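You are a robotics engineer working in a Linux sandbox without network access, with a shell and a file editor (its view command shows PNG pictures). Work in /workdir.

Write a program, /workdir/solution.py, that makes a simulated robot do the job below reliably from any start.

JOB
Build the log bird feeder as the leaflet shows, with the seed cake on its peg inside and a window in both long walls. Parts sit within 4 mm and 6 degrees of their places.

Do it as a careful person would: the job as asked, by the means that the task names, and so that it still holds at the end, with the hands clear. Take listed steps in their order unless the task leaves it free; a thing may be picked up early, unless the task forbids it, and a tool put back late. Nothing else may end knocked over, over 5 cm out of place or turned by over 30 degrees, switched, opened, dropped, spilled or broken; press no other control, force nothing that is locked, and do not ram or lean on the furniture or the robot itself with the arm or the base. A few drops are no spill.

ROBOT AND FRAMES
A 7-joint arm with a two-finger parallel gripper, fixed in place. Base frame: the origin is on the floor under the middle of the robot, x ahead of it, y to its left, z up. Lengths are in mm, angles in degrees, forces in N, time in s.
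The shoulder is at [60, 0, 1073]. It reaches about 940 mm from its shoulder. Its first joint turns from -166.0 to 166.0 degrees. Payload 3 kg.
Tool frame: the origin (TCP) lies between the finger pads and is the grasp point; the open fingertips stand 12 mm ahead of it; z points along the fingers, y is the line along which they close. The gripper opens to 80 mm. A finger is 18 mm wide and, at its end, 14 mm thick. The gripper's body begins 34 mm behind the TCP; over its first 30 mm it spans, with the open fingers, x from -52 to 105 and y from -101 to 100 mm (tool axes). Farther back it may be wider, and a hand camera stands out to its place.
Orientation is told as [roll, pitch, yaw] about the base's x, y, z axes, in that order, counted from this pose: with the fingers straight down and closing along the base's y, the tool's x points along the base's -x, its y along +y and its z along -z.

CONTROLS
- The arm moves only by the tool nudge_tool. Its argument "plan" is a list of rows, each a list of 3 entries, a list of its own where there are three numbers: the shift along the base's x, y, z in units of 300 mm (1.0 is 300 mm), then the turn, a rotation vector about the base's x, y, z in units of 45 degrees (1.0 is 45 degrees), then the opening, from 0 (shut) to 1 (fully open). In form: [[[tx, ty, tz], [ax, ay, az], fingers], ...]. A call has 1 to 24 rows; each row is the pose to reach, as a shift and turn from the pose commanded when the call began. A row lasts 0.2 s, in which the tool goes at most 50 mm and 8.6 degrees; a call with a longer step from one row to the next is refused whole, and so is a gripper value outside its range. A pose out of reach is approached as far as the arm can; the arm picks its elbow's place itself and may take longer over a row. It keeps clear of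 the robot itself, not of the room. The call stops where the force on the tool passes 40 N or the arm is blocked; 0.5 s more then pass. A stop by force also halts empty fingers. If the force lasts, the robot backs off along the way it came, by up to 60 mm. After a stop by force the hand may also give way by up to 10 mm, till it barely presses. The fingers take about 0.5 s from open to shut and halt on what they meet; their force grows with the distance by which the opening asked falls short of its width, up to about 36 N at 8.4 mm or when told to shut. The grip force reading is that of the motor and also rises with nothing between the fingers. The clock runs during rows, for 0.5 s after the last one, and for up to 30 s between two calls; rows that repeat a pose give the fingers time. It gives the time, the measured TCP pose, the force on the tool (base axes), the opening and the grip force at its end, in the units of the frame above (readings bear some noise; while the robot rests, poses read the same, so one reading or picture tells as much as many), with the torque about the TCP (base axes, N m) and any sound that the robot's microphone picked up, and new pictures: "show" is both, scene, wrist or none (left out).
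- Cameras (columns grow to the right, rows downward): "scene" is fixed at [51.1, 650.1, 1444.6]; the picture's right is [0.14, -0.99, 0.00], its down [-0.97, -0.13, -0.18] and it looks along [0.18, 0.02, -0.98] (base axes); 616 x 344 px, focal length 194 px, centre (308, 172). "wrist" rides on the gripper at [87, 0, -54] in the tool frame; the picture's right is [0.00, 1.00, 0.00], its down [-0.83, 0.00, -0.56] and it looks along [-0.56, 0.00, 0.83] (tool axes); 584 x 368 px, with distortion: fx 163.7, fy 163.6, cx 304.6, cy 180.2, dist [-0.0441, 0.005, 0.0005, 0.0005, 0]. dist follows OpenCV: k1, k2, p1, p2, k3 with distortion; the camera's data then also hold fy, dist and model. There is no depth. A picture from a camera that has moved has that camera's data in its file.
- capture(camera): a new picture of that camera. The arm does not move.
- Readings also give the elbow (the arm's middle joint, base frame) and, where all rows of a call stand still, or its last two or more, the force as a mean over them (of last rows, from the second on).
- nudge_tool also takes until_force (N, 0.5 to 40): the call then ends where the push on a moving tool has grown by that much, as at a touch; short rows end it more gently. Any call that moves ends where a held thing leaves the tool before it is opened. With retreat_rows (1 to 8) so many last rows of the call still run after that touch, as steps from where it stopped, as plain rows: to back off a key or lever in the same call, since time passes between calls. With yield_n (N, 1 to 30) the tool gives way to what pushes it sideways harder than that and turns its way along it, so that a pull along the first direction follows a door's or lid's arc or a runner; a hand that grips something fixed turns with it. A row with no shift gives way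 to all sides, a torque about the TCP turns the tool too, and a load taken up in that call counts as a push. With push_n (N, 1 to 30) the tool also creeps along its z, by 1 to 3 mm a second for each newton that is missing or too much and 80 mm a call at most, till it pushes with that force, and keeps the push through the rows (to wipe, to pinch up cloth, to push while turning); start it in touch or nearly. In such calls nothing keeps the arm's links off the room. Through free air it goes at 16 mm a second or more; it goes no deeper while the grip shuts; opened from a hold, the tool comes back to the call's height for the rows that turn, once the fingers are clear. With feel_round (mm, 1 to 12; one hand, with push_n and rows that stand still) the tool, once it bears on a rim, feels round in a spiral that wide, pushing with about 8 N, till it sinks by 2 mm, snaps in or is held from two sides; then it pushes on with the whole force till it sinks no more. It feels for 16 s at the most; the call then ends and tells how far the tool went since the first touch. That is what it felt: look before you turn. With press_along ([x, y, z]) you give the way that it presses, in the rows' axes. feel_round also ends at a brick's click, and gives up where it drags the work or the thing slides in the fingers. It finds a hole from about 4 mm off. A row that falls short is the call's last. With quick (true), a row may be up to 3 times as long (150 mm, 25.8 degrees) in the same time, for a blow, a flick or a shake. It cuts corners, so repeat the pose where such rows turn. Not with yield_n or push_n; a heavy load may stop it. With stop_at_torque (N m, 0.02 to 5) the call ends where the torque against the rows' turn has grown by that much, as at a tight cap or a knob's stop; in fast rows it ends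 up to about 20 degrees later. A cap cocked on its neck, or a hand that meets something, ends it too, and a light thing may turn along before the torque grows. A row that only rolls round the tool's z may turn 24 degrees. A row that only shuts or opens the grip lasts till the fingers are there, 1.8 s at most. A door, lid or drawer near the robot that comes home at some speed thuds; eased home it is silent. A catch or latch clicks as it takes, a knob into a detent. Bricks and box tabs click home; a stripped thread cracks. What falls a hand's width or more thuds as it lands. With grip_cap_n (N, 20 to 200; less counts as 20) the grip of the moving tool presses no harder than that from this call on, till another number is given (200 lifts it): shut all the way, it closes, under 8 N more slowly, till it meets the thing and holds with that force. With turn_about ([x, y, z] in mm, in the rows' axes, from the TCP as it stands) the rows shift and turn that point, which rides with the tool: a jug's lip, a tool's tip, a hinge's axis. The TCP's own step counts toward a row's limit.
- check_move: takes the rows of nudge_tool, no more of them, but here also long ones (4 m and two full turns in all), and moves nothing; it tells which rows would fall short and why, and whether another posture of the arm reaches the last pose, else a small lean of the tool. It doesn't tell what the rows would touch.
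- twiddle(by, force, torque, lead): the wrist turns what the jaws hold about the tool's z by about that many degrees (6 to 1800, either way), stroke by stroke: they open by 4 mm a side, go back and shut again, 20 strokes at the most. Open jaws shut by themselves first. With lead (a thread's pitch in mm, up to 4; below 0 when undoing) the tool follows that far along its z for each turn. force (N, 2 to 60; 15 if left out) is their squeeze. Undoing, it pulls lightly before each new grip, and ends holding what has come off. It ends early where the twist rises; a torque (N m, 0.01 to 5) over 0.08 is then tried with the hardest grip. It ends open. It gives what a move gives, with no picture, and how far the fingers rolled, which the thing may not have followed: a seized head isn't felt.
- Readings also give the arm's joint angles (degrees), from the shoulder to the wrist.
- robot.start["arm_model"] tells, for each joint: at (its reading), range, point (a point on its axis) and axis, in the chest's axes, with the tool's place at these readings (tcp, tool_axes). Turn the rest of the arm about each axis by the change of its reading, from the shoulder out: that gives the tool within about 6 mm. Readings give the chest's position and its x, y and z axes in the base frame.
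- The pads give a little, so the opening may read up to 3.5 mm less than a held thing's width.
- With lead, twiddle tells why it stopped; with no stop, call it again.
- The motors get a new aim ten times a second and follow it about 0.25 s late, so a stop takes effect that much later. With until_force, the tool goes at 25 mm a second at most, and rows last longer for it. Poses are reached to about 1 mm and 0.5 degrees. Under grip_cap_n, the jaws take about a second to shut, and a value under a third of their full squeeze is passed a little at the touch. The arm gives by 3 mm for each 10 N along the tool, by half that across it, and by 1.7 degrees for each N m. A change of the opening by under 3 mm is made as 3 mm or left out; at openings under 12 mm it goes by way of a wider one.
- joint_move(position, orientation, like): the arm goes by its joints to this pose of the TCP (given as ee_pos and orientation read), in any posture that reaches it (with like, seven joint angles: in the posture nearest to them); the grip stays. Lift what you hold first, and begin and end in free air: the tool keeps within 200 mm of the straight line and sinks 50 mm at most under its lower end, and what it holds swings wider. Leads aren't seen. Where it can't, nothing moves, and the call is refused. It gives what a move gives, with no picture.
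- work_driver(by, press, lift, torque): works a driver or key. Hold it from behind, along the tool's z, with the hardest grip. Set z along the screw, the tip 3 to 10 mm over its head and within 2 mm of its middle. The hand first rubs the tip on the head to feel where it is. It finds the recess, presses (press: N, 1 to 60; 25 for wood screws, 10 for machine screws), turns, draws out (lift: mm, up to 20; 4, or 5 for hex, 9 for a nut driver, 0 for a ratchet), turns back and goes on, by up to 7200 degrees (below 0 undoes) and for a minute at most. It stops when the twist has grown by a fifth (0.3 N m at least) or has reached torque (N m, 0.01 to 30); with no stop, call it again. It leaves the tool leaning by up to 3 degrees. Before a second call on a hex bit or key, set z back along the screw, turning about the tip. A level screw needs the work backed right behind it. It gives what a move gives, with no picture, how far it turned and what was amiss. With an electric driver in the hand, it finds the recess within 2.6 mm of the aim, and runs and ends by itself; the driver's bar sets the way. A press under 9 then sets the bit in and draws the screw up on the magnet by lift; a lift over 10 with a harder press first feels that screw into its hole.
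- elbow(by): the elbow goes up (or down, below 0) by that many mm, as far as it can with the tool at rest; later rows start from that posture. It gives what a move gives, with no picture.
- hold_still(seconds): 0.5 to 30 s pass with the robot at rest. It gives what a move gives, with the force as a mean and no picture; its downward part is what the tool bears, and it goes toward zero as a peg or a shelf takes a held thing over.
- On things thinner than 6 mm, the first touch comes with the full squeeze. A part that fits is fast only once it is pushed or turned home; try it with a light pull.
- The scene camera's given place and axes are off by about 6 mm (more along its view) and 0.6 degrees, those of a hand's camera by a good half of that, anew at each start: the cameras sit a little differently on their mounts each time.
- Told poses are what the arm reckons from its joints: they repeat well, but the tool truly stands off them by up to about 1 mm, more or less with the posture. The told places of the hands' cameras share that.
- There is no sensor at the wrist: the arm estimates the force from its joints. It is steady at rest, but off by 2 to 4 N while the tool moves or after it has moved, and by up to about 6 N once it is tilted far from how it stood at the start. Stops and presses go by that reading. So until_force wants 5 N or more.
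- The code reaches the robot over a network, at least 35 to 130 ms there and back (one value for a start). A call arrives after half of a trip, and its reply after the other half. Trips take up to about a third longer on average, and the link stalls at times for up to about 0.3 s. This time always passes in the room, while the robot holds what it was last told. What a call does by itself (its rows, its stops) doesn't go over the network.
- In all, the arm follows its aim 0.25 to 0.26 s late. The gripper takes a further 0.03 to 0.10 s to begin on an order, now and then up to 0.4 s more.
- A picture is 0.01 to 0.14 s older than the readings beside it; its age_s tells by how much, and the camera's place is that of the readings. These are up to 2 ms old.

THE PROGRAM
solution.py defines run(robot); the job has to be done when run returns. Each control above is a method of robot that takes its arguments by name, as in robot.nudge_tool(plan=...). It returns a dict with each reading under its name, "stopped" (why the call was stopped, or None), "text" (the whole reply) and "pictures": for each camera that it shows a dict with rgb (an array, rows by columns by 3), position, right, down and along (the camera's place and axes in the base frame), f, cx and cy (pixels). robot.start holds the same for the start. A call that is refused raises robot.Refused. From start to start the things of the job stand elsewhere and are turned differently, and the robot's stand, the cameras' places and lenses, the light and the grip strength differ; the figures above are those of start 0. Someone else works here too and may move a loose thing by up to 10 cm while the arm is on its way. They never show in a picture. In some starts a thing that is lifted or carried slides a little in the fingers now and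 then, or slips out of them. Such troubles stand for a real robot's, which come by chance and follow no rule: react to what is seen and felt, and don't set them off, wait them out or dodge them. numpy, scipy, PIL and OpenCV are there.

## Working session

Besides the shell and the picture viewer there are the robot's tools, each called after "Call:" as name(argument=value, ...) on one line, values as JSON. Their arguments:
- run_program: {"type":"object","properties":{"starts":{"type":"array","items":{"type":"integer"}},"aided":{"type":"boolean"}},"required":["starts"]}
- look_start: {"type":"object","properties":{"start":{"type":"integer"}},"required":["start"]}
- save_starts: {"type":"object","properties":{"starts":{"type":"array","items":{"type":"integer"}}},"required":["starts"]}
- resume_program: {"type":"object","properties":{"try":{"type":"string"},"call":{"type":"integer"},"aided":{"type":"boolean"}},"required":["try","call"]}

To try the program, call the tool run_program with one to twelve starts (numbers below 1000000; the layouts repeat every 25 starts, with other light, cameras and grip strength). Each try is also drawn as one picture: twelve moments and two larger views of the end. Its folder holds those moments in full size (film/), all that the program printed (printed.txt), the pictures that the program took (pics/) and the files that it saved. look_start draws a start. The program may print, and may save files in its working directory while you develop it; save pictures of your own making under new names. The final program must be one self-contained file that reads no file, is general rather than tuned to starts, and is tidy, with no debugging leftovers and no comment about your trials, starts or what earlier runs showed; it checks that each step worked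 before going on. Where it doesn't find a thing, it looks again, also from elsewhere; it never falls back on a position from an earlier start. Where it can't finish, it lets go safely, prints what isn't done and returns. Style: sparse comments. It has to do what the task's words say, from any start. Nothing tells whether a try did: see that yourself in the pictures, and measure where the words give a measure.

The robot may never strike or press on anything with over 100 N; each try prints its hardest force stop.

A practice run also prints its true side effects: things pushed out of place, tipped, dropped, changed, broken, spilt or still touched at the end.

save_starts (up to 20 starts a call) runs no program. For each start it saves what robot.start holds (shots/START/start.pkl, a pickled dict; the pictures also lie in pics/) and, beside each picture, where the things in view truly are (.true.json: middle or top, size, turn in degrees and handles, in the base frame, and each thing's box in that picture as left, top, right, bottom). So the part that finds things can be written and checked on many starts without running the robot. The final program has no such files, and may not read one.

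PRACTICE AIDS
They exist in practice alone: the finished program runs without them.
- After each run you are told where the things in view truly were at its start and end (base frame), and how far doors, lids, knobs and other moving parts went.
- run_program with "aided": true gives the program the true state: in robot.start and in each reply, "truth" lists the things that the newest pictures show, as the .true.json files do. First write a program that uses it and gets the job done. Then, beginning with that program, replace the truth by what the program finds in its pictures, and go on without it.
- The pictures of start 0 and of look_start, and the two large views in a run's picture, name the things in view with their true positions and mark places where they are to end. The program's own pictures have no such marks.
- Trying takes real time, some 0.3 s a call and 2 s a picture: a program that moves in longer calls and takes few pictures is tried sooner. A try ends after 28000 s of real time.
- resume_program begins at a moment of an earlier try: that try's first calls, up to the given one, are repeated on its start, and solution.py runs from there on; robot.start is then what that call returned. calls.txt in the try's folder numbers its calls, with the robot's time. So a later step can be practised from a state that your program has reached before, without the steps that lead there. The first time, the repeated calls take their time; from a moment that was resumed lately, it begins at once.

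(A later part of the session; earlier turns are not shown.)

```bash
cd /workdir; cat src/e_build*
```

```text
# ---------------------------------------------------------------- the job

FAMILIES = [["roof half"], ["cake"], ["ridge"], ["perch"], ["notch-up log", "notch-down log", "gable"], ["short log"]]
LOW, HIGH = np.array([-500, -700]), np.array([1100, 1100])
SWEEP = (-75, 110)  # farther round, the robot's body is in the arm's way
# How far a part may sink, tip, swivel and shift lengthwise in the fingers.
SLIDES = (sorted(itertools.product((0, 4, 9, 16, 23, 30), (0, 8, -8, 16, -16), [0], [0]), key=norm)
          + [(0, 0, d * yaw, 0) for yaw in (7, 14, 21) for d in (1, -1)]
          + [(0, 0, 0, d * along) for along in range(10, 121, 10) for d in (1, -1)])
SOFT_GRIP = (56, 50.2, 47.0)  # openings that ease the fingers onto the cake, to about 2 N


class Stuck(Exception):
    pass


def upright(kinds):
    return [(kind, 0) for kind in kinds]


def any_way(kinds):
    """The kinds with the rolls that look different; at 30 and 60 degrees a part leans on something."""
    rolls = {"short log": (0, 45, 90), "notch-up log": (0, 45, 90), "notch-down log": (0, 45), "gable": (0, 30, 60, 90),
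             "ridge": (0, 30, 60, 90, 180), "perch": (0, 30, 60, 90), "roof half": (0, -30, -60, -90), "cake": (0, 90)}
    return [(kind, roll) for kind in kinds for roll in rolls[kind]]


class Builder:
    def __init__(self, robot):
        self.arm = Arm(robot)
        self.scene = self.mat = self.site = self.confirmed = None
        self.carried = self.held = self.hold = self.origin = self.wanted = None
        self.stood = []

    # ---- getting about

    def route(self, goal):
        """A way over everything to a pose in free air."""
        arm, points = self.arm, hand_points(max(self.arm.opening, self.arm.width))[::2]
        if self.carried:
            points = np.vstack([points, apply(self.held, self.carried.shape.skin[::4])])
        relief = self.scene.relief(self.scene.others(self.carried), (arm.aim[:3, 3] + goal[:3, 3]) / 2, extent=800, cell=4.0)
        options = []
        for pull in (0, 40, 100, 200):
            path = arc(arm.aim, goal, pull)
            clear = (path[:, 2, 3] - relief.room(path, points, 20)).max() + 38
            path[:, 2, 3] = np.linspace(max(arm.aim[2, 3], clear), max(goal[2, 3], clear), len(path))
            options.append((clear + pull / 4 + 100 * np.isinf(strain(path)).sum(), path))
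        path = min(options, key=lambda option: option[0])[1]
        lift = [path[0]] * 2 if path[0, 2, 3] > arm.aim[2, 3] + 1 else []
        drop = [path[-1], goal] if path[-1, 2, 3] > goal[2, 3] + 1 else []
        return *lift, *path[1:], *drop

    def travel(self, goal):
        arm = self.arm
        if arm.move(*self.route(goal)):
            return True
        if arm.stopped:
            return False
        arm.straighten()
        return arm.move(*self.route(goal))

    def look_at(self, point, height, yaw=0, pitch=0):
        """A picture from about this height over the point, from further back or up where there is no room."""
        radius, azimuth = norm((point - SHOULDER)[:2]), np.clip(heading(point - SHOULDER), *SWEEP)
        relief = self.scene.relief(self.scene.others(self.carried), point, extent=800, cell=4.0)
        for back in range(0, 400, 20):
            pose = from_polar(max(radius - back, 360), azimuth, self.scene.table, yaw, pitch) @ shift(-40, 0, -height)
            pose[2, 3] += max(20 - relief.room(pose[None], hand_points(80), 20)[0], 0)
            if strain(pose[None])[0] < 4:
                break
        self.arm.opening = self.arm.opening if self.carried else 80.0
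        self.travel(pose)
        return self.arm.look()

    def swing(self, radius, azimuth):
        arm = self.arm
        for _ in range(2):
            if arm.move(*arc(moved(arm.aim, (OVERVIEW - arm.aim[2, 3]) * Z), from_polar(radius, azimuth, OVERVIEW))):
                return
            arm.straighten()
        raise Stuck("the arm could not look round")

    def sweep(self, radius, azimuths):
        views, now = [], polar(self.arm.aim)[1]
        for azimuth in sorted(azimuths, reverse=abs(now - max(azimuths)) < abs(now - min(azimuths))):
            self.swing(radius, azimuth)
            views.append(self.arm.look())
        return views

    # ---- finding things

    def find_floor(self):
        """Looks over the table from above; returns the pictures."""
        views = []
        for radius, azimuths in ((400, range(-30, 91, 24)), (560, range(-75, 102, 22))):
            views += self.sweep(radius, azimuths)
            locate_camera(views)
            table, self.mat = find_table(views, LOW, HIGH)
            for floor in detect(upright(["floor"]), 1, views, LOW, HIGH, table, self.mat, least=0.15):
                facing = heading(floor.middle - SHOULDER)
                self.swing(400, facing + 9)
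                self.arm.straighten()
                views += self.sweep(620, np.linspace(facing - 45, min(facing + 63, 104), 7))
                fixtures = find_leaflet(views, LOW, HIGH, table, self.mat, facing)
                self.scene = Scene(table, floor, fixtures, Ground(views, LOW, HIGH, table, self.mat, [floor] + fixtures))
                return views
        raise Stuck("the feeder's floor was not found")

    def measure_floor(self, far):
        """Fits the floor, the table's height and the camera's mount to close pictures, and returns these."""
        scene, guess = self.scene, self.arm.mount.copy()
        for rise, least in ((0, 0.6), (-6, 0.56), (6, 0.52), (-3, 0.48), (3, 0.44)):
            centre, table, self.arm.mount[:] = scene.floor.middle, scene.table + rise, guess
            close = [self.look_at(centre, *how) for how in ((190, 0, 0), (130, -80, 0), (150, 0, -22), (120, 0, 18), (130, 100, 0))]
            for floor in detect(upright(["floor"]), 1, close[:1], centre[:2] - 250, centre[:2] + 250, table, self.mat, least=0.05):
                views = close + nearest_views(far, floor.middle, 3)
                table = calibrate([floor], views, table, (10, 10, 8, 6, 5, 4), 200)
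                table = calibrate([floor], views, table, (5, 4, 3, 2, 2, 1.5, 1.5))
                scene.floor.pose = floor.pose
                if evidence([floor], close, [], self.mat) > least:
                    scene.table = table
                    return close
        raise Stuck("the feeder's floor could not be measured")

    def survey(self):
        views = self.find_floor()
        scene, close = self.scene, self.measure_floor(views)
        scene.fixtures = find_leaflet(views, LOW, HIGH, scene.table, self.mat, heading(scene.floor.middle - SHOULDER))
        views += close
        for kinds in FAMILIES:
            seen = detect(upright(kinds), self.lacking(kinds) + 1, views, LOW, HIGH, scene.table, self.mat, scene.others(None), 0.2)
            scene.loose += filter(scene.ground.on_table, seen)
        for part in sorted(scene.loose, key=lambda p: heading(p.middle - SHOULDER)):
            if not any(norm(v.eye - part.middle) < 270 for v in nearest_views(views, part.middle, 1)):
                views.append(self.look_at(part.middle, 150))
        found = [identify(part, upright(kinds), views, scene.others(part), scene.table, self.mat)
                 for kinds in FAMILIES for part in scene.loose if part.kind in kinds]
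        scene.loose = []
        self.adopt([part for part in found if part.score > FOUND])
        scene.table = calibrate(scene.others(None), views, scene.table, (2, 1.5, 1.5, 1.2))
        scene.ground = Ground(views, LOW, HIGH, scene.table, self.mat, scene.others(None) + scene.fixtures)
        self.site = scene.floor.middle
        if any(map(self.lacking, FAMILIES)):
            self.search(scene.floor.middle)

    def lacking(self, kinds):
        """How many parts of these kinds are not accounted for."""
        pieces = set(map(piece, kinds))
        return sum(STOCK[name] for name in pieces) - sum(piece(p.kind) in pieces for p in self.scene.others(None))

    def adopt(self, parts):
        for part in distinct(parts, self.scene.others(None)):
            if self.lacking([part.kind]):
                self.scene.loose.append(part)
                self.scene.ground.explain(part)

    def spot_missing(self, views, around, spread, least, lifts=(0,)):
        scene = self.scene
        low, high = np.maximum(around[:2] - spread, LOW), np.minimum(around[:2] + spread, HIGH)
        found = [trace(part, views, scene.others(None), self.mat) for part in self.stood if self.lacking([part.kind])]
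        step = min(self.unfinished(), default=0)
        if self.lacking([kind := STEPS[step][0]]):
            found += [fit_seat(kind, scene.floor.pose @ slot, views, scene.others(None), self.mat) for slot in scene.open_slots(step)]
        for kinds in filter(self.lacking, FAMILIES):
            family = any_way(kind for kind in kinds if self.lacking([kind]))
            found += detect(family, self.lacking(kinds) + 1, views, low, high, scene.table, self.mat, scene.others(None), least, lifts)
        return [part for part in found if part.score > least and scene.ground.on_table(part)]

    def examine(self, around, heights, lifts=(0,)):
        """Looks at a place from several sides, till what is missing has been found there."""
        views = []
        for height, (yaw, pitch) in zip(heights, ((0, 0), (80, 0), (0, -22), (-60, 12))):
            views.append(self.look_at(around, height, yaw, pitch))
            if self.scene.floor in self.review(views[-1], 280):
                self.find_house()
            if len(views) in (1, len(heights)):
                more = len(views) > 1
                self.adopt(self.spot_missing(views, around, 260, FOUND + 0.1 if more else SURE, lifts if more else (0,)))
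            if not any(map(self.lacking, FAMILIES)):
                return True
        return False

    def search(self, around):
        """Looks for the parts that are not where they were thought to be: near a place first, then all over the table."""
        around, lifts = np.append(around[:2], self.scene.table), (0, 25, 60, 95)
        if self.examine(around, (210, 200, 190, 220), lifts):
            return
        facing = heading(self.scene.floor.middle - SHOULDER)
        views = self.sweep(560, np.linspace(facing - 50, min(facing + 70, 100), 7))
        for part in self.spot_missing(views, around, 2000, 0.15, lifts[:2]):
            if self.lacking([part.kind]) and self.examine(part.middle, (150, 150, 170), lifts):
                return

    def still_there(self, part, view):
        """Refits a loose part to the picture; False if it isn't there."""
        trial = refit(copy.copy(part), [view], self.scene.others(part), self.mat)
        there = trial.score > (FOUND / 2 if part.standing else FOUND)
        if there:
            part.pose, part.score = trial.pose, trial.score
        return there

    def review(self, view, radius):
        """Returns the things that should show well in this picture and don't; the loose ones among them are forgotten."""
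        scene, gone = self.scene, []

        def shows(part, others):
            spots, distance = part.skin[::40], norm(part.middle - view.eye)
            return distance < min(radius, 2 * (view.eye[2] - scene.table)) and len(view.sees(spots, part.near(others))) > 0.7 * len(spots)

        for part in scene.loose:
            if part is not self.carried and shows(part, scene.others(part)):
                colours = colour_share([part], [view], scene.others(part), self.mat)
                if colours * edge_share([part], [view], scene.others(part)) < FOUND and not self.still_there(part, view) and colours < 0.55:
                    gone.append(part)
        scene.loose = [p for p in scene.loose if p not in gone]
        if shows(scene.floor, scene.loose) and evidence(scene.house, [view], scene.loose, self.mat) < HOUSE and not self.track_house(view):
            gone.append(scene.floor)
        return gone

    def refit_house(self, moves, views, least=HOUSE):
        """Fits the house to the pictures, starting from each of the moves; False if it isn't there."""
        scene = self.scene
        score, house = fit_house(scene.house, [shift(z=scene.table - scene.floor.pose[2, 3]) @ m for m in moves], views, scene.loose, self.mat)
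        if least / 2 < score < 0.35 or len(moves) > 1:
            nudges = [shift(d) for d in (0, 3, -3)] + [shift(y=d) for d in (3, -3)] + [turn(Z, d) for d in (3, -3)]
            score, house = fit_house(house, [house[0].pose @ n @ inv(house[0].pose) for n in nudges], views, scene.loose, self.mat)
        for part, fitted in zip(scene.house, house) if score > least else ():
            part.pose = fitted.pose
        return score > least

    def track_house(self, view):
        """Refits the house, then its floor alone; less has to show past a roof half in the hand, or after a false alarm."""
        scene = self.scene
        hidden, confirmed = bool(self.carried) and self.carried.kind == "roof half", self.confirmed == len(scene.house)
        if not self.refit_house([np.eye(4)], [view], HOUSE * 0.7 ** hidden * 0.6 ** confirmed):
            return False
        fit([scene.floor], [view], scene.others(scene.floor), (2.5, 2, 1.5), (0.1, 0.1, 0.02, 1e-3, 1e-3, 0.05))
        return True

    def find_house(self):
        scene, centre = self.scene, self.scene.floor.middle
        for height in (250, 290, 210):
            views = [self.look_at(centre, height, yaw) for yaw in (0, 80)]
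            if self.refit_house([move for view in views for move in house_moves(scene.house, view, scene.loose, self.mat, 2)], views):
                self.confirmed = len(scene.house) if norm(scene.floor.middle - centre) < 4 else None
                return scene.ground.explain(scene.floor)
        raise Stuck("the feeder is no longer where it stood, and was not found again")

    def look_over(self, part):
        """A picture of a part of the house from above and outside."""
        scene = self.scene
        for _ in range(2):
            outward = np.copysign(42, part.pose[:2, 1] @ (part.middle - scene.floor.pose[:3, 3])[:2]) * part.pose[:3, 1]
            yaw = 45 + np.clip(wrap(heading(-outward) - heading(part.middle - SHOULDER) - 45), -115, 115)
            view = self.look_at(part.middle + outward, 130 + part.middle[2] - scene.table, yaw)
            if self.track_house(view):
                break
            self.find_house()
        return view

    def track_held(self, view):
        """Refits the carried part, which may have slid or been pressed square in the fingers; False if it has slid far."""
        part, tool, trials = self.carried, view.tool, []
        others, centre = part.near(self.scene.others(part)), apply(self.held, self.hold.tool[:3, 3])
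        kind, slack = ("pinched cake", (0.3, 1, 1, 1, 1, 0.01)) if part.kind == "cake" else (part.kind, (4, 1, 4, 1, 4, 1))
        for sunk, pitch, yaw, along in SLIDES[:1] if part.kind == "cake" else SLIDES:
            trial = Part(kind, shift(z=-sunk) @ tool @ shift(*centre) @ turn((0, pitch, yaw)) @ shift(*-centre) @ self.held @ shift(along))
< truncated lines 271-315 >
...ddle)
        goal = part.pose @ grasp.tool
        if rows_between(planned, goal, 12) > 0.5:
            return False
        if not (arm.move(moved(goal, 40 * Z)) and arm.move(goal, pace=5, until_force=10)):
            return self.back_off(planned, part.middle)
        for opening in SOFT_GRIP if part.kind == "cake" else [0]:
            arm.grip(opening)
        if not self.gripped(grasp, 0.3 * abs(polar(goal)[5]) + 3 * part.propped):
            arm.grip(grasp.opening)
            return self.back_off(planned, part.middle)
        if part.kind == "cake":
            arm.opening = min(arm.opening, arm.width + 1)
            spin = turn(Z, heading(grasp.tool[:, 1]))
            part.pose, grasp = part.pose @ spin, grasp._replace(tool=inv(spin) @ grasp.tool)
        self.carried, self.hold, self.origin = part, grasp, arm.pose
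        self.held = turn(X, grasp.roll) @ inv(arm.pose) @ part.pose
        self.held[1, 3] -= apply(self.held, grasp.tool[:3, 3])[1]
        arm.rise(30, pace=12)
        return self.holding() and self.leave_edge()

    def leave_edge(self):
        """Takes the held part in from the table's edge before it is lifted higher; False if it was lost."""
        arm, scene = self.arm, self.scene
        if scene.ground.exposure(self.carried.middle) < 20:
            return True
        step = scene.way_in(self.carried, arm.aim, arm.width)
        arm.move(moved(arm.aim, step * Z), moved(arm.aim, step), pace=30)
        return self.holding()

    def push(self, plan):
        """Pushes a part along with the shut fingers."""
        arm, part, planned = self.arm, plan.part, plan.part.pose @ plan.tool
        if not self.expect(part, self.look_at(part.middle, 150)) or rows_between(planned, part.pose @ plan.tool, 12) > 0.5:
            return
        arm.opening, start, slack = 0, part.pose @ plan.tool, 5 * plan.slide / norm(plan.slide)
        if not (self.travel(moved(start, 40 * Z)) and arm.move(start, pace=5, until_force=10)):
            return self.back_off(planned, part.middle)
        arm.move(moved(start, plan.slide + slack), pace=5, until_force=12)
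        arm.move(moved(arm.aim, -slack), moved(arm.aim, 60 * Z - slack), pace=12)
        self.scene.failed.append(planned)
        part.pose = pushed(part, start[:3, 3], plan.slide) @ part.pose
        self.expect(part, self.look_at(part.middle, 150))

    def draw_back(self):
        """Draws the house back to where it stood at first."""
        arm, scene, grasp = self.arm, self.scene, self.scene.handle()
        if grasp.tool is None:
            raise Stuck("the feeder stands where the hand has no room")
        arm.opening, start, planned = grasp.opening, grasp.part.pose @ grasp.tool, scene.floor.pose
        there = self.travel(moved(start, 55 * Z)) and self.track_house(arm.look()) and rows_between(planned, scene.floor.pose, 5) < 0.4
        if there and arm.move(start, pace=5, until_force=10):
            arm.grip(0)
            if self.gripped(grasp, 0):
                arm.move(moved(start, (self.site - scene.floor.middle) * (1, 1, 0)), pace=5, until_force=15)
            arm.grip(grasp.opening)
            for part in scene.house:
                part.pose = moved(part.pose, gap(start, arm.pose)[0] * (1, 1, 0))
        scene.failed.append(start)
        arm.rise(50)
        self.find_house()
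        self.inspect()

    def back_off(self, pose, around):
        """After a failed approach: notes the pose, gets clear and looks at what lies around."""
        self.scene.failed.append(pose)
        self.arm.rise(50)
        self.search(around)
        return False

    def gripped(self, grasp, slack):
        if grasp.part.kind == "cake":
            return self.arm.width > SOFT_GRIP[-1] - 3 and self.arm.squeeze < 6
        return abs(self.arm.width - grasp.width + 0.7) < 2.5 + slack and self.arm.width > 3

    def holding(self):
        """Whether the part is still in the fingers; if not, it is looked for."""
        arm, part = self.arm, self.carried
        part.pose = arm.pose @ self.held
        if part.kind == "cake":
            if arm.squeeze > 0.8 or colour_share([part], [arm.look()], [], self.mat) > 0.6:
                return True
        elif self.gripped(self.hold, 6):
            return True
        self.carried = None
        self.scene.loose.remove(part)
        arm.rise(40)
        self.search(part.middle)
        return False

    def carry(self, pose, height):
        """Brings the held part to this height over a pose; False if it didn't get there, or not as it was held."""
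        arrived = self.travel(moved(pose @ inv(self.held), height * Z))
        if self.holding() and not arrived:
            self.scene.failed.append(pose @ inv(self.held))
            self.arm.rise(30)
        return arrived and self.carried is not None and self.track_held(self.arm.look())

    def sure_of_hold(self):
        return not self.carried.propped if self.carried.kind == "cake" else self.carried.score > 0.8 * FOUND

    def firm(self):
        """Whether the hold is known, and deep enough to build with."""
        return self.sure_of_hold() and bearing(self.carried.shape, inv(self.held) @ shift(z=-1.5), self.hold.width) > 0

    def let_go(self, aside=0):
        arm, part = self.arm, self.carried
        part.pose, self.carried = arm.pose @ self.held, None
        arm.grip(self.hold.width + 4)
        clear = arm.aim @ shift(z=-30)
        arm.move(clear, moved(clear, 20 * Z + aside), pace=12)

    def set_aside(self, step):
        arm, part = self.arm, self.carried
        self.track_held(arm.look())
        spot = self.scene.free_spot(part, self.held, round(self.hold.width + 4), step)
        if spot is None:
            raise Stuck(f"there is no room to put the {part.kind} down")
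        if not self.carry(spot.release, 38):
            return
        if self.sure_of_hold():
            arm.move(moved(spot.release @ inv(self.held), 8 * Z), pace=15)
        arm.move(moved(spot.release @ inv(self.held), (-1.5 if part.kind == "cake" else -4) * Z), pace=2, until_force=7)
        if self.holding():
            self.let_go()
            part.pose, part.propped = spot.pose, False
            self.stood = [copy.copy(part)] if part.standing else self.stood
            self.expect(part, arm.look())

    def expect(self, part, view):
        """Whether a part lies where it should; if not, it is looked for."""
        if self.still_there(part, view):
            return True
        self.scene.loose.remove(part)
        self.search(part.middle)
        return False

    def insert(self, seat, build):
        """Lowers the held part into its seat; where it catches, slides it in widening rings. Returns how high it stays."""
        arm, spot = self.arm, (0, 0, 0)

        def at(height, x, y, yaw):
            return moved(seat @ shift(x, y) @ turn(Z, yaw), height * Z) @ inv(self.held)

        def height():
            return (inv(seat) @ arm.pose @ self.held)[2, 3] / seat[2, 2]

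        for _ in range(4):
            arm.move(at(-2, *spot), pace=2, until_force=8)
            level = height()
            if level < build.play:
                break
            for radius in (0.7, 1.3, 1.9, 2.5)[:3 if level < build.play + 1.2 else 4]:
                wiggle = 1 if level < 0.7 * build.depth else 0.2 * radius
                ring = [(radius * np.cos(a), radius * np.sin(a), wiggle * np.sin(2 * a + 0.8))
                        for a in np.linspace(0, 2 * np.pi, int(6 + 4 * radius))]
                arm.run([at(level - 1.4, *point) for point in ring])
                if height() < level - 0.8:
                    spot = ring[-1]
                    break
            else:
                break
        return height()

    def build_in(self, step, slot, variant):
        arm, scene, part, build = self.arm, self.scene, self.carried, BUILD[self.carried.kind]
        seat = scene.floor.pose @ slot @ variant
        # A roof half hides the house from the camera, unless the hand stands back.
        back = -70 * seat[:3, 0] * np.sign(self.held[0, 0]) * (part.kind == "roof half")
        if not (self.carry(moved(seat, back), build.depth + 38) and self.firm()):
            return
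        for allowance in (0.5, 1.0, 1.5):
            arm.move(moved(seat @ inv(self.held), back + (build.depth + 14) * Z), pace=15)
            if not self.holding():
                return
            view = arm.look()
            if not (self.track_held(view) and self.firm()):
                return
            standing = self.track_house(view)
            seat = self.slot_pose(step, slot, view) @ variant if standing else seat
            if not (standing and self.supported(step, view)):
                self.set_aside(step)
                self.find_house()
                return self.inspect()
            above = moved(seat @ inv(self.held), (build.depth + 14) * Z)
            arm.move(above, pace=15)
            arm.move(moved(above, -11 * Z), pace=6)
            if self.insert(seat, build) < build.play + allowance:
                break
            arm.move(above, pace=6)
        else:
            return scene.failed.append(seat @ inv(self.held))
        square = scene.floor.pose @ slot @ variant @ inv(self.held)
        square[2, 3] = arm.pose[2, 3] + 0.3
        arm.move(square, pace=1.5)
        self.let_go(back)
        view = arm.look()
        self.track_house(view)
        part.step, part.slot = step, slot if part.kind == "roof half" else slot @ variant
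        scene.loose.remove(part)
        scene.house.append(part)
        self.check_seat(part, view)
        if abs(arm.joints[2]) > 25:
            arm.straighten()

    def check_seat(self, part, view):
        """Measures how a part of the house sits, if in doubt from a second side; out of its place, it counts as loose again."""
        scene = self.scene
        for again in (False, True):
            views = [view, self.look_over(part)] if again else [view]
            seat = self.slot_pose(part.step, part.slot, views[-1])
            best = fit_seat(part.kind, seat, views, scene.others(part), self.mat)
            step, rotvec = gap(seat, best.pose)
            part.score = best.score
            if best.score > FOUND and norm(best.skin - apply(seat, part.shape.skin)).max() < 3.6:
                part.pose = moved(seat, step * (1, 1, 0), rotvec * Z)
                return
        scene.house.remove(part)
        part.pose, part.propped = best.pose, True
        if best.score > FOUND:
            scene.loose.append(part)
        else:
            self.search(part.middle)

    def supply(self, kind):
        """The loose parts for a step; a window log that lies otherwise counts as one of this kind, turned over."""
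        parts = [p for p in self.scene.loose if piece(p.kind) == piece(kind)]
        for part, side in itertools.product(parts, (1, -1)):
            if part.doubtful:
                view = self.look_at(part.middle + side * 130 * part.pose[:3, 1] * (1, 1, 0), 130)
                tell_window(part, [view], self.scene.others(part), self.mat)
        others = sum(p.kind != kind and p.pose[2, 2] > 0.7 for p in parts + self.scene.house if piece(p.kind) == piece(kind))
        for part in parts:
            if part.kind != kind and (part.pose[2, 2] <= 0.7 or others > 2 and not any(p.kind == kind for p in parts)):
                part.kind, part.pose = kind, part.pose @ shift(z=24) @ turn(X, 180)
        return [p for p in parts if p.kind == kind]

    def choose(self, step, slots):
        """The next grasp, and the step that it serves; None if its part is only to be moved out of the way."""
        scene, kind = self.scene, STEPS[step][0]
        if not self.supply(kind):
            self.search(scene.floor.middle)
        parts = self.supply(kind)
        if not parts:
            raise Stuck(f"no {kind} was found")
        grasps = [scene.grasp(p, scene.others(p), slots) for p in parts]
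        if all(g.tool is None for g in grasps):
            grasps = [scene.next_grasp(p, slots) for p in parts]
        if all(g.tool is None for g in grasps):
            grasps = [scene.push(p) for p in parts]
        grasp = min(grasps, key=lambda g: g.cost + norm(g.part.middle - scene.floor.middle) / 80 - 100 * g.part.propped)
        if grasp.tool is None:
            raise Stuck(f"the hand can't get at a {kind}")
        urgent = scene.endangered(step, grasp.part)
        rescue = scene.next_grasp(urgent) if urgent else None
        if rescue and rescue.tool is not None:
            return rescue, None
        return grasp, step if grasp.part.kind == kind else None

    def work_on(self, step):
        """Builds one part in, or moves one so that this becomes possible."""
        slots = self.scene.open_slots(step)
        if not self.carried:
            if norm(self.scene.floor.middle - self.site) > 12 and self.scene.cramped(step):
                return self.draw_back()
            grasp, self.wanted = self.choose(step, slots)
            if not (self.pick if grasp.slide is None else self.push)(grasp):
                return
        seat = self.scene.seat_for(self.carried, self.held, slots) if self.wanted == step and self.firm() else None
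        if seat:
            self.build_in(step, *seat)
        else:
            self.set_aside(step)

    def inspect(self):
        """Checks that the outermost parts of the house are in their places."""
        checked = []
        while parts := [p for p in self.scene.outermost() if p not in checked]:
            checked.append(parts[0])
            self.check_seat(parts[0], self.look_over(parts[0]))

    def unfinished(self):
        """The steps with open slots, and how many."""
        counts = [len(self.scene.open_slots(step) if self.scene else slots) for step, (_, slots, _) in enumerate(STEPS)]
        return {step: count for step, count in enumerate(counts) if count}

    def build(self):
        for _ in range(70):
            self.work_on(min(self.unfinished()))
            if not self.unfinished():
                self.inspect()
            if not self.unfinished():
                return
        raise Stuck("a part would not go in")

    def withdraw(self):
        """Takes the hand clear; a part that it still holds goes back to where it was picked up."""
        if self.carried:
            self.travel(moved(self.origin, 20 * Z))
            self.arm.move(moved(self.origin, -4 * Z), pace=2, until_force=7)
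            self.let_go()
        self.arm.rise(max(OVERVIEW - self.arm.aim[2, 3], 0))


def run(robot):
    builder = Builder(robot)
    try:
        builder.survey()
        builder.build()
        print("The bird feeder is built.")
    except Exception as reason:
        left = [f"{count} x {STEPS[step][0]}" for step, count in builder.unfinished().items()]
        print(f"Stopped: {reason}. Not built in: {', '.join(left) or 'nothing'}.")
    builder.withdraw()
```

```bash
cd /workdir; sed -n 262,320p src/e_build.py; cat src/d_arm.py
```

```text
        return view

    def track_held(self, view):
        """Refits the carried part, which may have slid or been pressed square in the fingers; False if it has slid far."""
        part, tool, trials = self.carried, view.tool, []
        others, centre = part.near(self.scene.others(part)), apply(self.held, self.hold.tool[:3, 3])
        kind, slack = ("pinched cake", (0.3, 1, 1, 1, 1, 0.01)) if part.kind == "cake" else (part.kind, (4, 1, 4, 1, 4, 1))
        for sunk, pitch, yaw, along in SLIDES[:1] if part.kind == "cake" else SLIDES:
            trial = Part(kind, shift(z=-sunk) @ tool @ shift(*centre) @ turn((0, pitch, yaw)) @ shift(*-centre) @ self.held @ shift(along))
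            fit([trial], [view], others, (10, 7, 5), (0.02, *slack[1:]), tool[:3, :3])
            fit([trial], [view], others, (5, 4, 3, 2, 1.5), slack, tool[:3, :3])
            trial.score = evidence([trial], [view], others, self.mat)
            trials.append(trial)
            if max(p.score for p in trials) > max(0.68 - 0.05 * len(trials), FOUND + 0.12):
                break
        best = max(trials, key=lambda p: p.score + 0.04 * (p is trials[0]) - norm(p.middle - trials[0].middle) / 900)
        before, part.score = apply(tool @ self.held, best.shape.skin), best.score
        if not self.sure_of_hold():
            return True
        part.pose, self.held = best.pose, inv(tool) @ best.pose
        return norm(best.skin - before).max() < 8

    def slot_pose(self, step, slot, view):
        """Where the slot is, going by the parts that it rests on."""
        scene, supports = self.scene, self.scene.supports(step)
        if not supports:
            return scene.floor.pose @ slot
        for part in supports:
            fit([part], [view], scene.others(part), (2, 1.5, 1.2), (0.15, 0.15, 0.02, 1e-3, 0.02, 0.1), part.pose[:3, :3])
        nominal = np.array([apply(p.slot, X * apply(inv(p.slot), slot[:3, 3])[0]) for p in supports])
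        actual = np.array([apply(p.pose @ inv(p.slot), point) for p, point in zip(supports, nominal)])
        yaw = heading(actual[1] - actual[0]) - heading(nominal[1] - nominal[0])
        return shift(*actual.mean(0)) @ turn(Z, yaw) @ shift(*-nominal.mean(0)) @ slot

    def supported(self, step, view):
        """False if the picture belies a part that this step rests on."""
        scene = self.scene
        shown = [p for p in scene.supports(step) if len(visible_edges(p, view, scene.others(p))) > 120]
        return self.confirmed == len(scene.house) or all(evidence([p], [view], scene.others(p), self.mat) > HOUSE / 2 for p in shown)

    # ---- handling

    def pick(self, grasp):
        """Takes the part up; False if it has to be planned anew."""
        arm, scene, part = self.arm, self.scene, grasp.part
        arm.opening, planned = grasp.opening, part.pose @ grasp.tool
        if not self.travel(moved(planned, 55 * Z)):
            return self.back_off(planned, part.middle)
        view = arm.look()
        if not self.still_there(part, view):
            scene.loose.remove(part)
        gone = self.review(view, 230) if part in scene.loose else [part]
        if gone:
            return self.back_off(planned, gone[0].middle)
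        goal = part.pose @ grasp.tool
        if rows_between(planned, goal, 12) > 0.5:
            return False
        if not (arm.move(moved(goal, 40 * Z)) and arm.move(goal, pace=5, until_force=10)):
            return self.back_off(planned, part.middle)


# ---------------------------------------------------------------- the arm

OVERVIEW = SHOULDER[2] - 8


def polar(pose):
    roll, pitch, _ = Rotation.from_matrix((pose @ DOWN)[:3, :3]).as_euler("xyz", degrees=True)
    offset = pose[:3, 3] - SHOULDER
    return np.array([norm(offset[:2]), heading(offset), pose[2, 3], twist(pose), pitch, roll])


def from_polar(radius, azimuth, height, yaw=0, pitch=0, roll=0):
    return (shift(*SHOULDER[:2], height) @ turn(Z, azimuth) @ shift(radius)
            @ turn(Z, yaw) @ turn(Y, pitch) @ turn(X, roll) @ DOWN)


def arc(start, goal, pull=0):
    """Poses a row apart on a way round the shoulder, pulled towards it in the middle; a tilted hand is set upright to swing round."""
    a, b = polar(start), polar(goal)
    swung = abs(b[3] - a[3]) > 40 and max(norm(a[4:]), norm(b[4:])) > 25

    def pose(t):
        radius, azimuth, height, yaw, pitch, roll = a + (b - a) * t
        if swung:
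            yaw = np.interp(t, (0.15, 0.85), (a[3], b[3]))
            pitch, roll = a[4:] * max(1 - 4 * t, 0) + b[4:] * max(4 * t - 3, 0)
        return from_polar(max(radius - pull * np.sin(np.pi * t), min(a[0], b[0], 360)), azimuth, height, yaw, pitch, roll)

    def poses(count):
        return np.array([pose(t) for t in np.linspace(0, 1, count + 1)])

    return poses(int(10.5 * max(rows_between(*pair) for pair in itertools.pairwise(poses(10)))) + 1)


def rows_between(start, goal, pace=45):
    step, rotvec = gap(start, goal)
    return max(norm(step) / pace, norm(rotvec) / 8)


def upright_posture(pose):
    """Roughly the joint angles that reach the pose with the elbow on top."""
    radius, azimuth, height, yaw = polar(pose)[:4]
    wrist = np.array([radius - 88, height + 207 - SHOULDER[2]])
    lean, bend = 75.4 - heading(wrist) - corner(UPPER_ARM, norm(wrist), FOREARM), 206.8 - corner(UPPER_ARM, FOREARM, norm(wrist))
    return [float(a) for a in (azimuth, lean, 0, bend, 0, 180 - lean - bend, -yaw)]


class Arm:
    """Keeps track of the commanded pose; poses are those that the hand camera's place implies."""

    def __init__(self, robot):
        self.robot, self.mount, self.offset, self.opening = robot, np.eye(4), np.zeros(3), 80.0
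        self.read(robot.start)
        self.aim = self.pose.copy()

    def read(self, reply):
        roll, pitch, yaw = reply["orientation"]
        self.pose = shift(*self.offset + reply["ee_pos"]) @ turn(Z, yaw) @ turn(Y, pitch) @ turn(X, roll) @ DOWN
        self.width, self.squeeze = reply["width"], reply["finger_force"]
        self.stopped, self.joints = reply["stopped"], reply["joint angles"]

    def run(self, poses, **options):
        """One call through these poses; False if it was stopped or fell short."""
        plan = [[(step / 300).tolist(), (rotvec / 45).tolist(), self.opening / 80]
                for step, rotvec in (gap(self.aim, pose) for pose in poses)]
        self.read(self.robot.nudge_tool(plan=plan, **options))
        line, swing = gap(self.aim, poses[-1])
        miss, tilt = gap(poses[-1], self.pose)
        arrived = not self.stopped and norm(miss) < 5 and norm(tilt) < 3
        if self.stopped and "until_force" in options and norm(line) > 0.5:
            share = np.clip(1 + miss @ line / (line @ line), 0, 1)
            self.aim = moved(self.aim, share * line, share * swing)
        else:
            self.aim = poses[-1] if arrived else self.pose.copy()
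        return arrived

    def move(self, *goals, pace=45.0, **options):
        poses = []
        for start, goal in zip((self.aim,) + goals, goals):
            step, rotvec = gap(start, goal)
            count = int(rows_between(start, goal, pace)) + 1
            poses += [moved(start, step * k / count, rotvec * k / count) for k in range(1, count + 1)]
        return all(self.run(poses[k:k + 24], **options) for k in range(0, len(poses), 24))

    def rise(self, height, **options):
        return self.move(moved(self.aim, height * Z), **options)

    def straighten(self):
        """Brings the elbow back on top, high over the table; a wrist that has flipped over is first bent outward."""
        radius, azimuth, _, yaw = polar(self.aim)[:4]
        flipped = abs(self.joints[4]) > 100 and self.joints[5] < 0
        self.move(moved(self.aim, (OVERVIEW - self.aim[2, 3]) * Z, -50 * flipped * turn(Z, azimuth)[:3, 1]))
        goal = from_polar(np.clip(radius, 400, 750), azimuth, OVERVIEW, np.clip(yaw, -90, 180))
        angles = Rotation.from_matrix((goal @ DOWN)[:3, :3]).as_euler("xyz", degrees=True)
        with contextlib.suppress(self.robot.Refused):
            self.read(self.robot.joint_move(position=(goal[:3, 3] - self.offset).tolist(), orientation=angles.tolist(),
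                                            like=upright_posture(goal)))
            self.aim = goal if rows_between(goal, self.pose, 5) < 1 and not self.stopped else self.pose.copy()

    def grip(self, opening):
        self.opening = min(opening, 80.0)
        if not self.run([self.aim] * 3):
            self.run([self.aim] * 2)

    def look(self):
        view = View(self.robot.capture(camera="wrist")["pictures"]["wrist"], self.pose, self.width, self.mount)
        change = view.tool[:3, 3] - self.pose[:3, 3]
        self.offset, self.aim, self.pose = self.offset + change, moved(self.aim, change), view.tool
        return view
```

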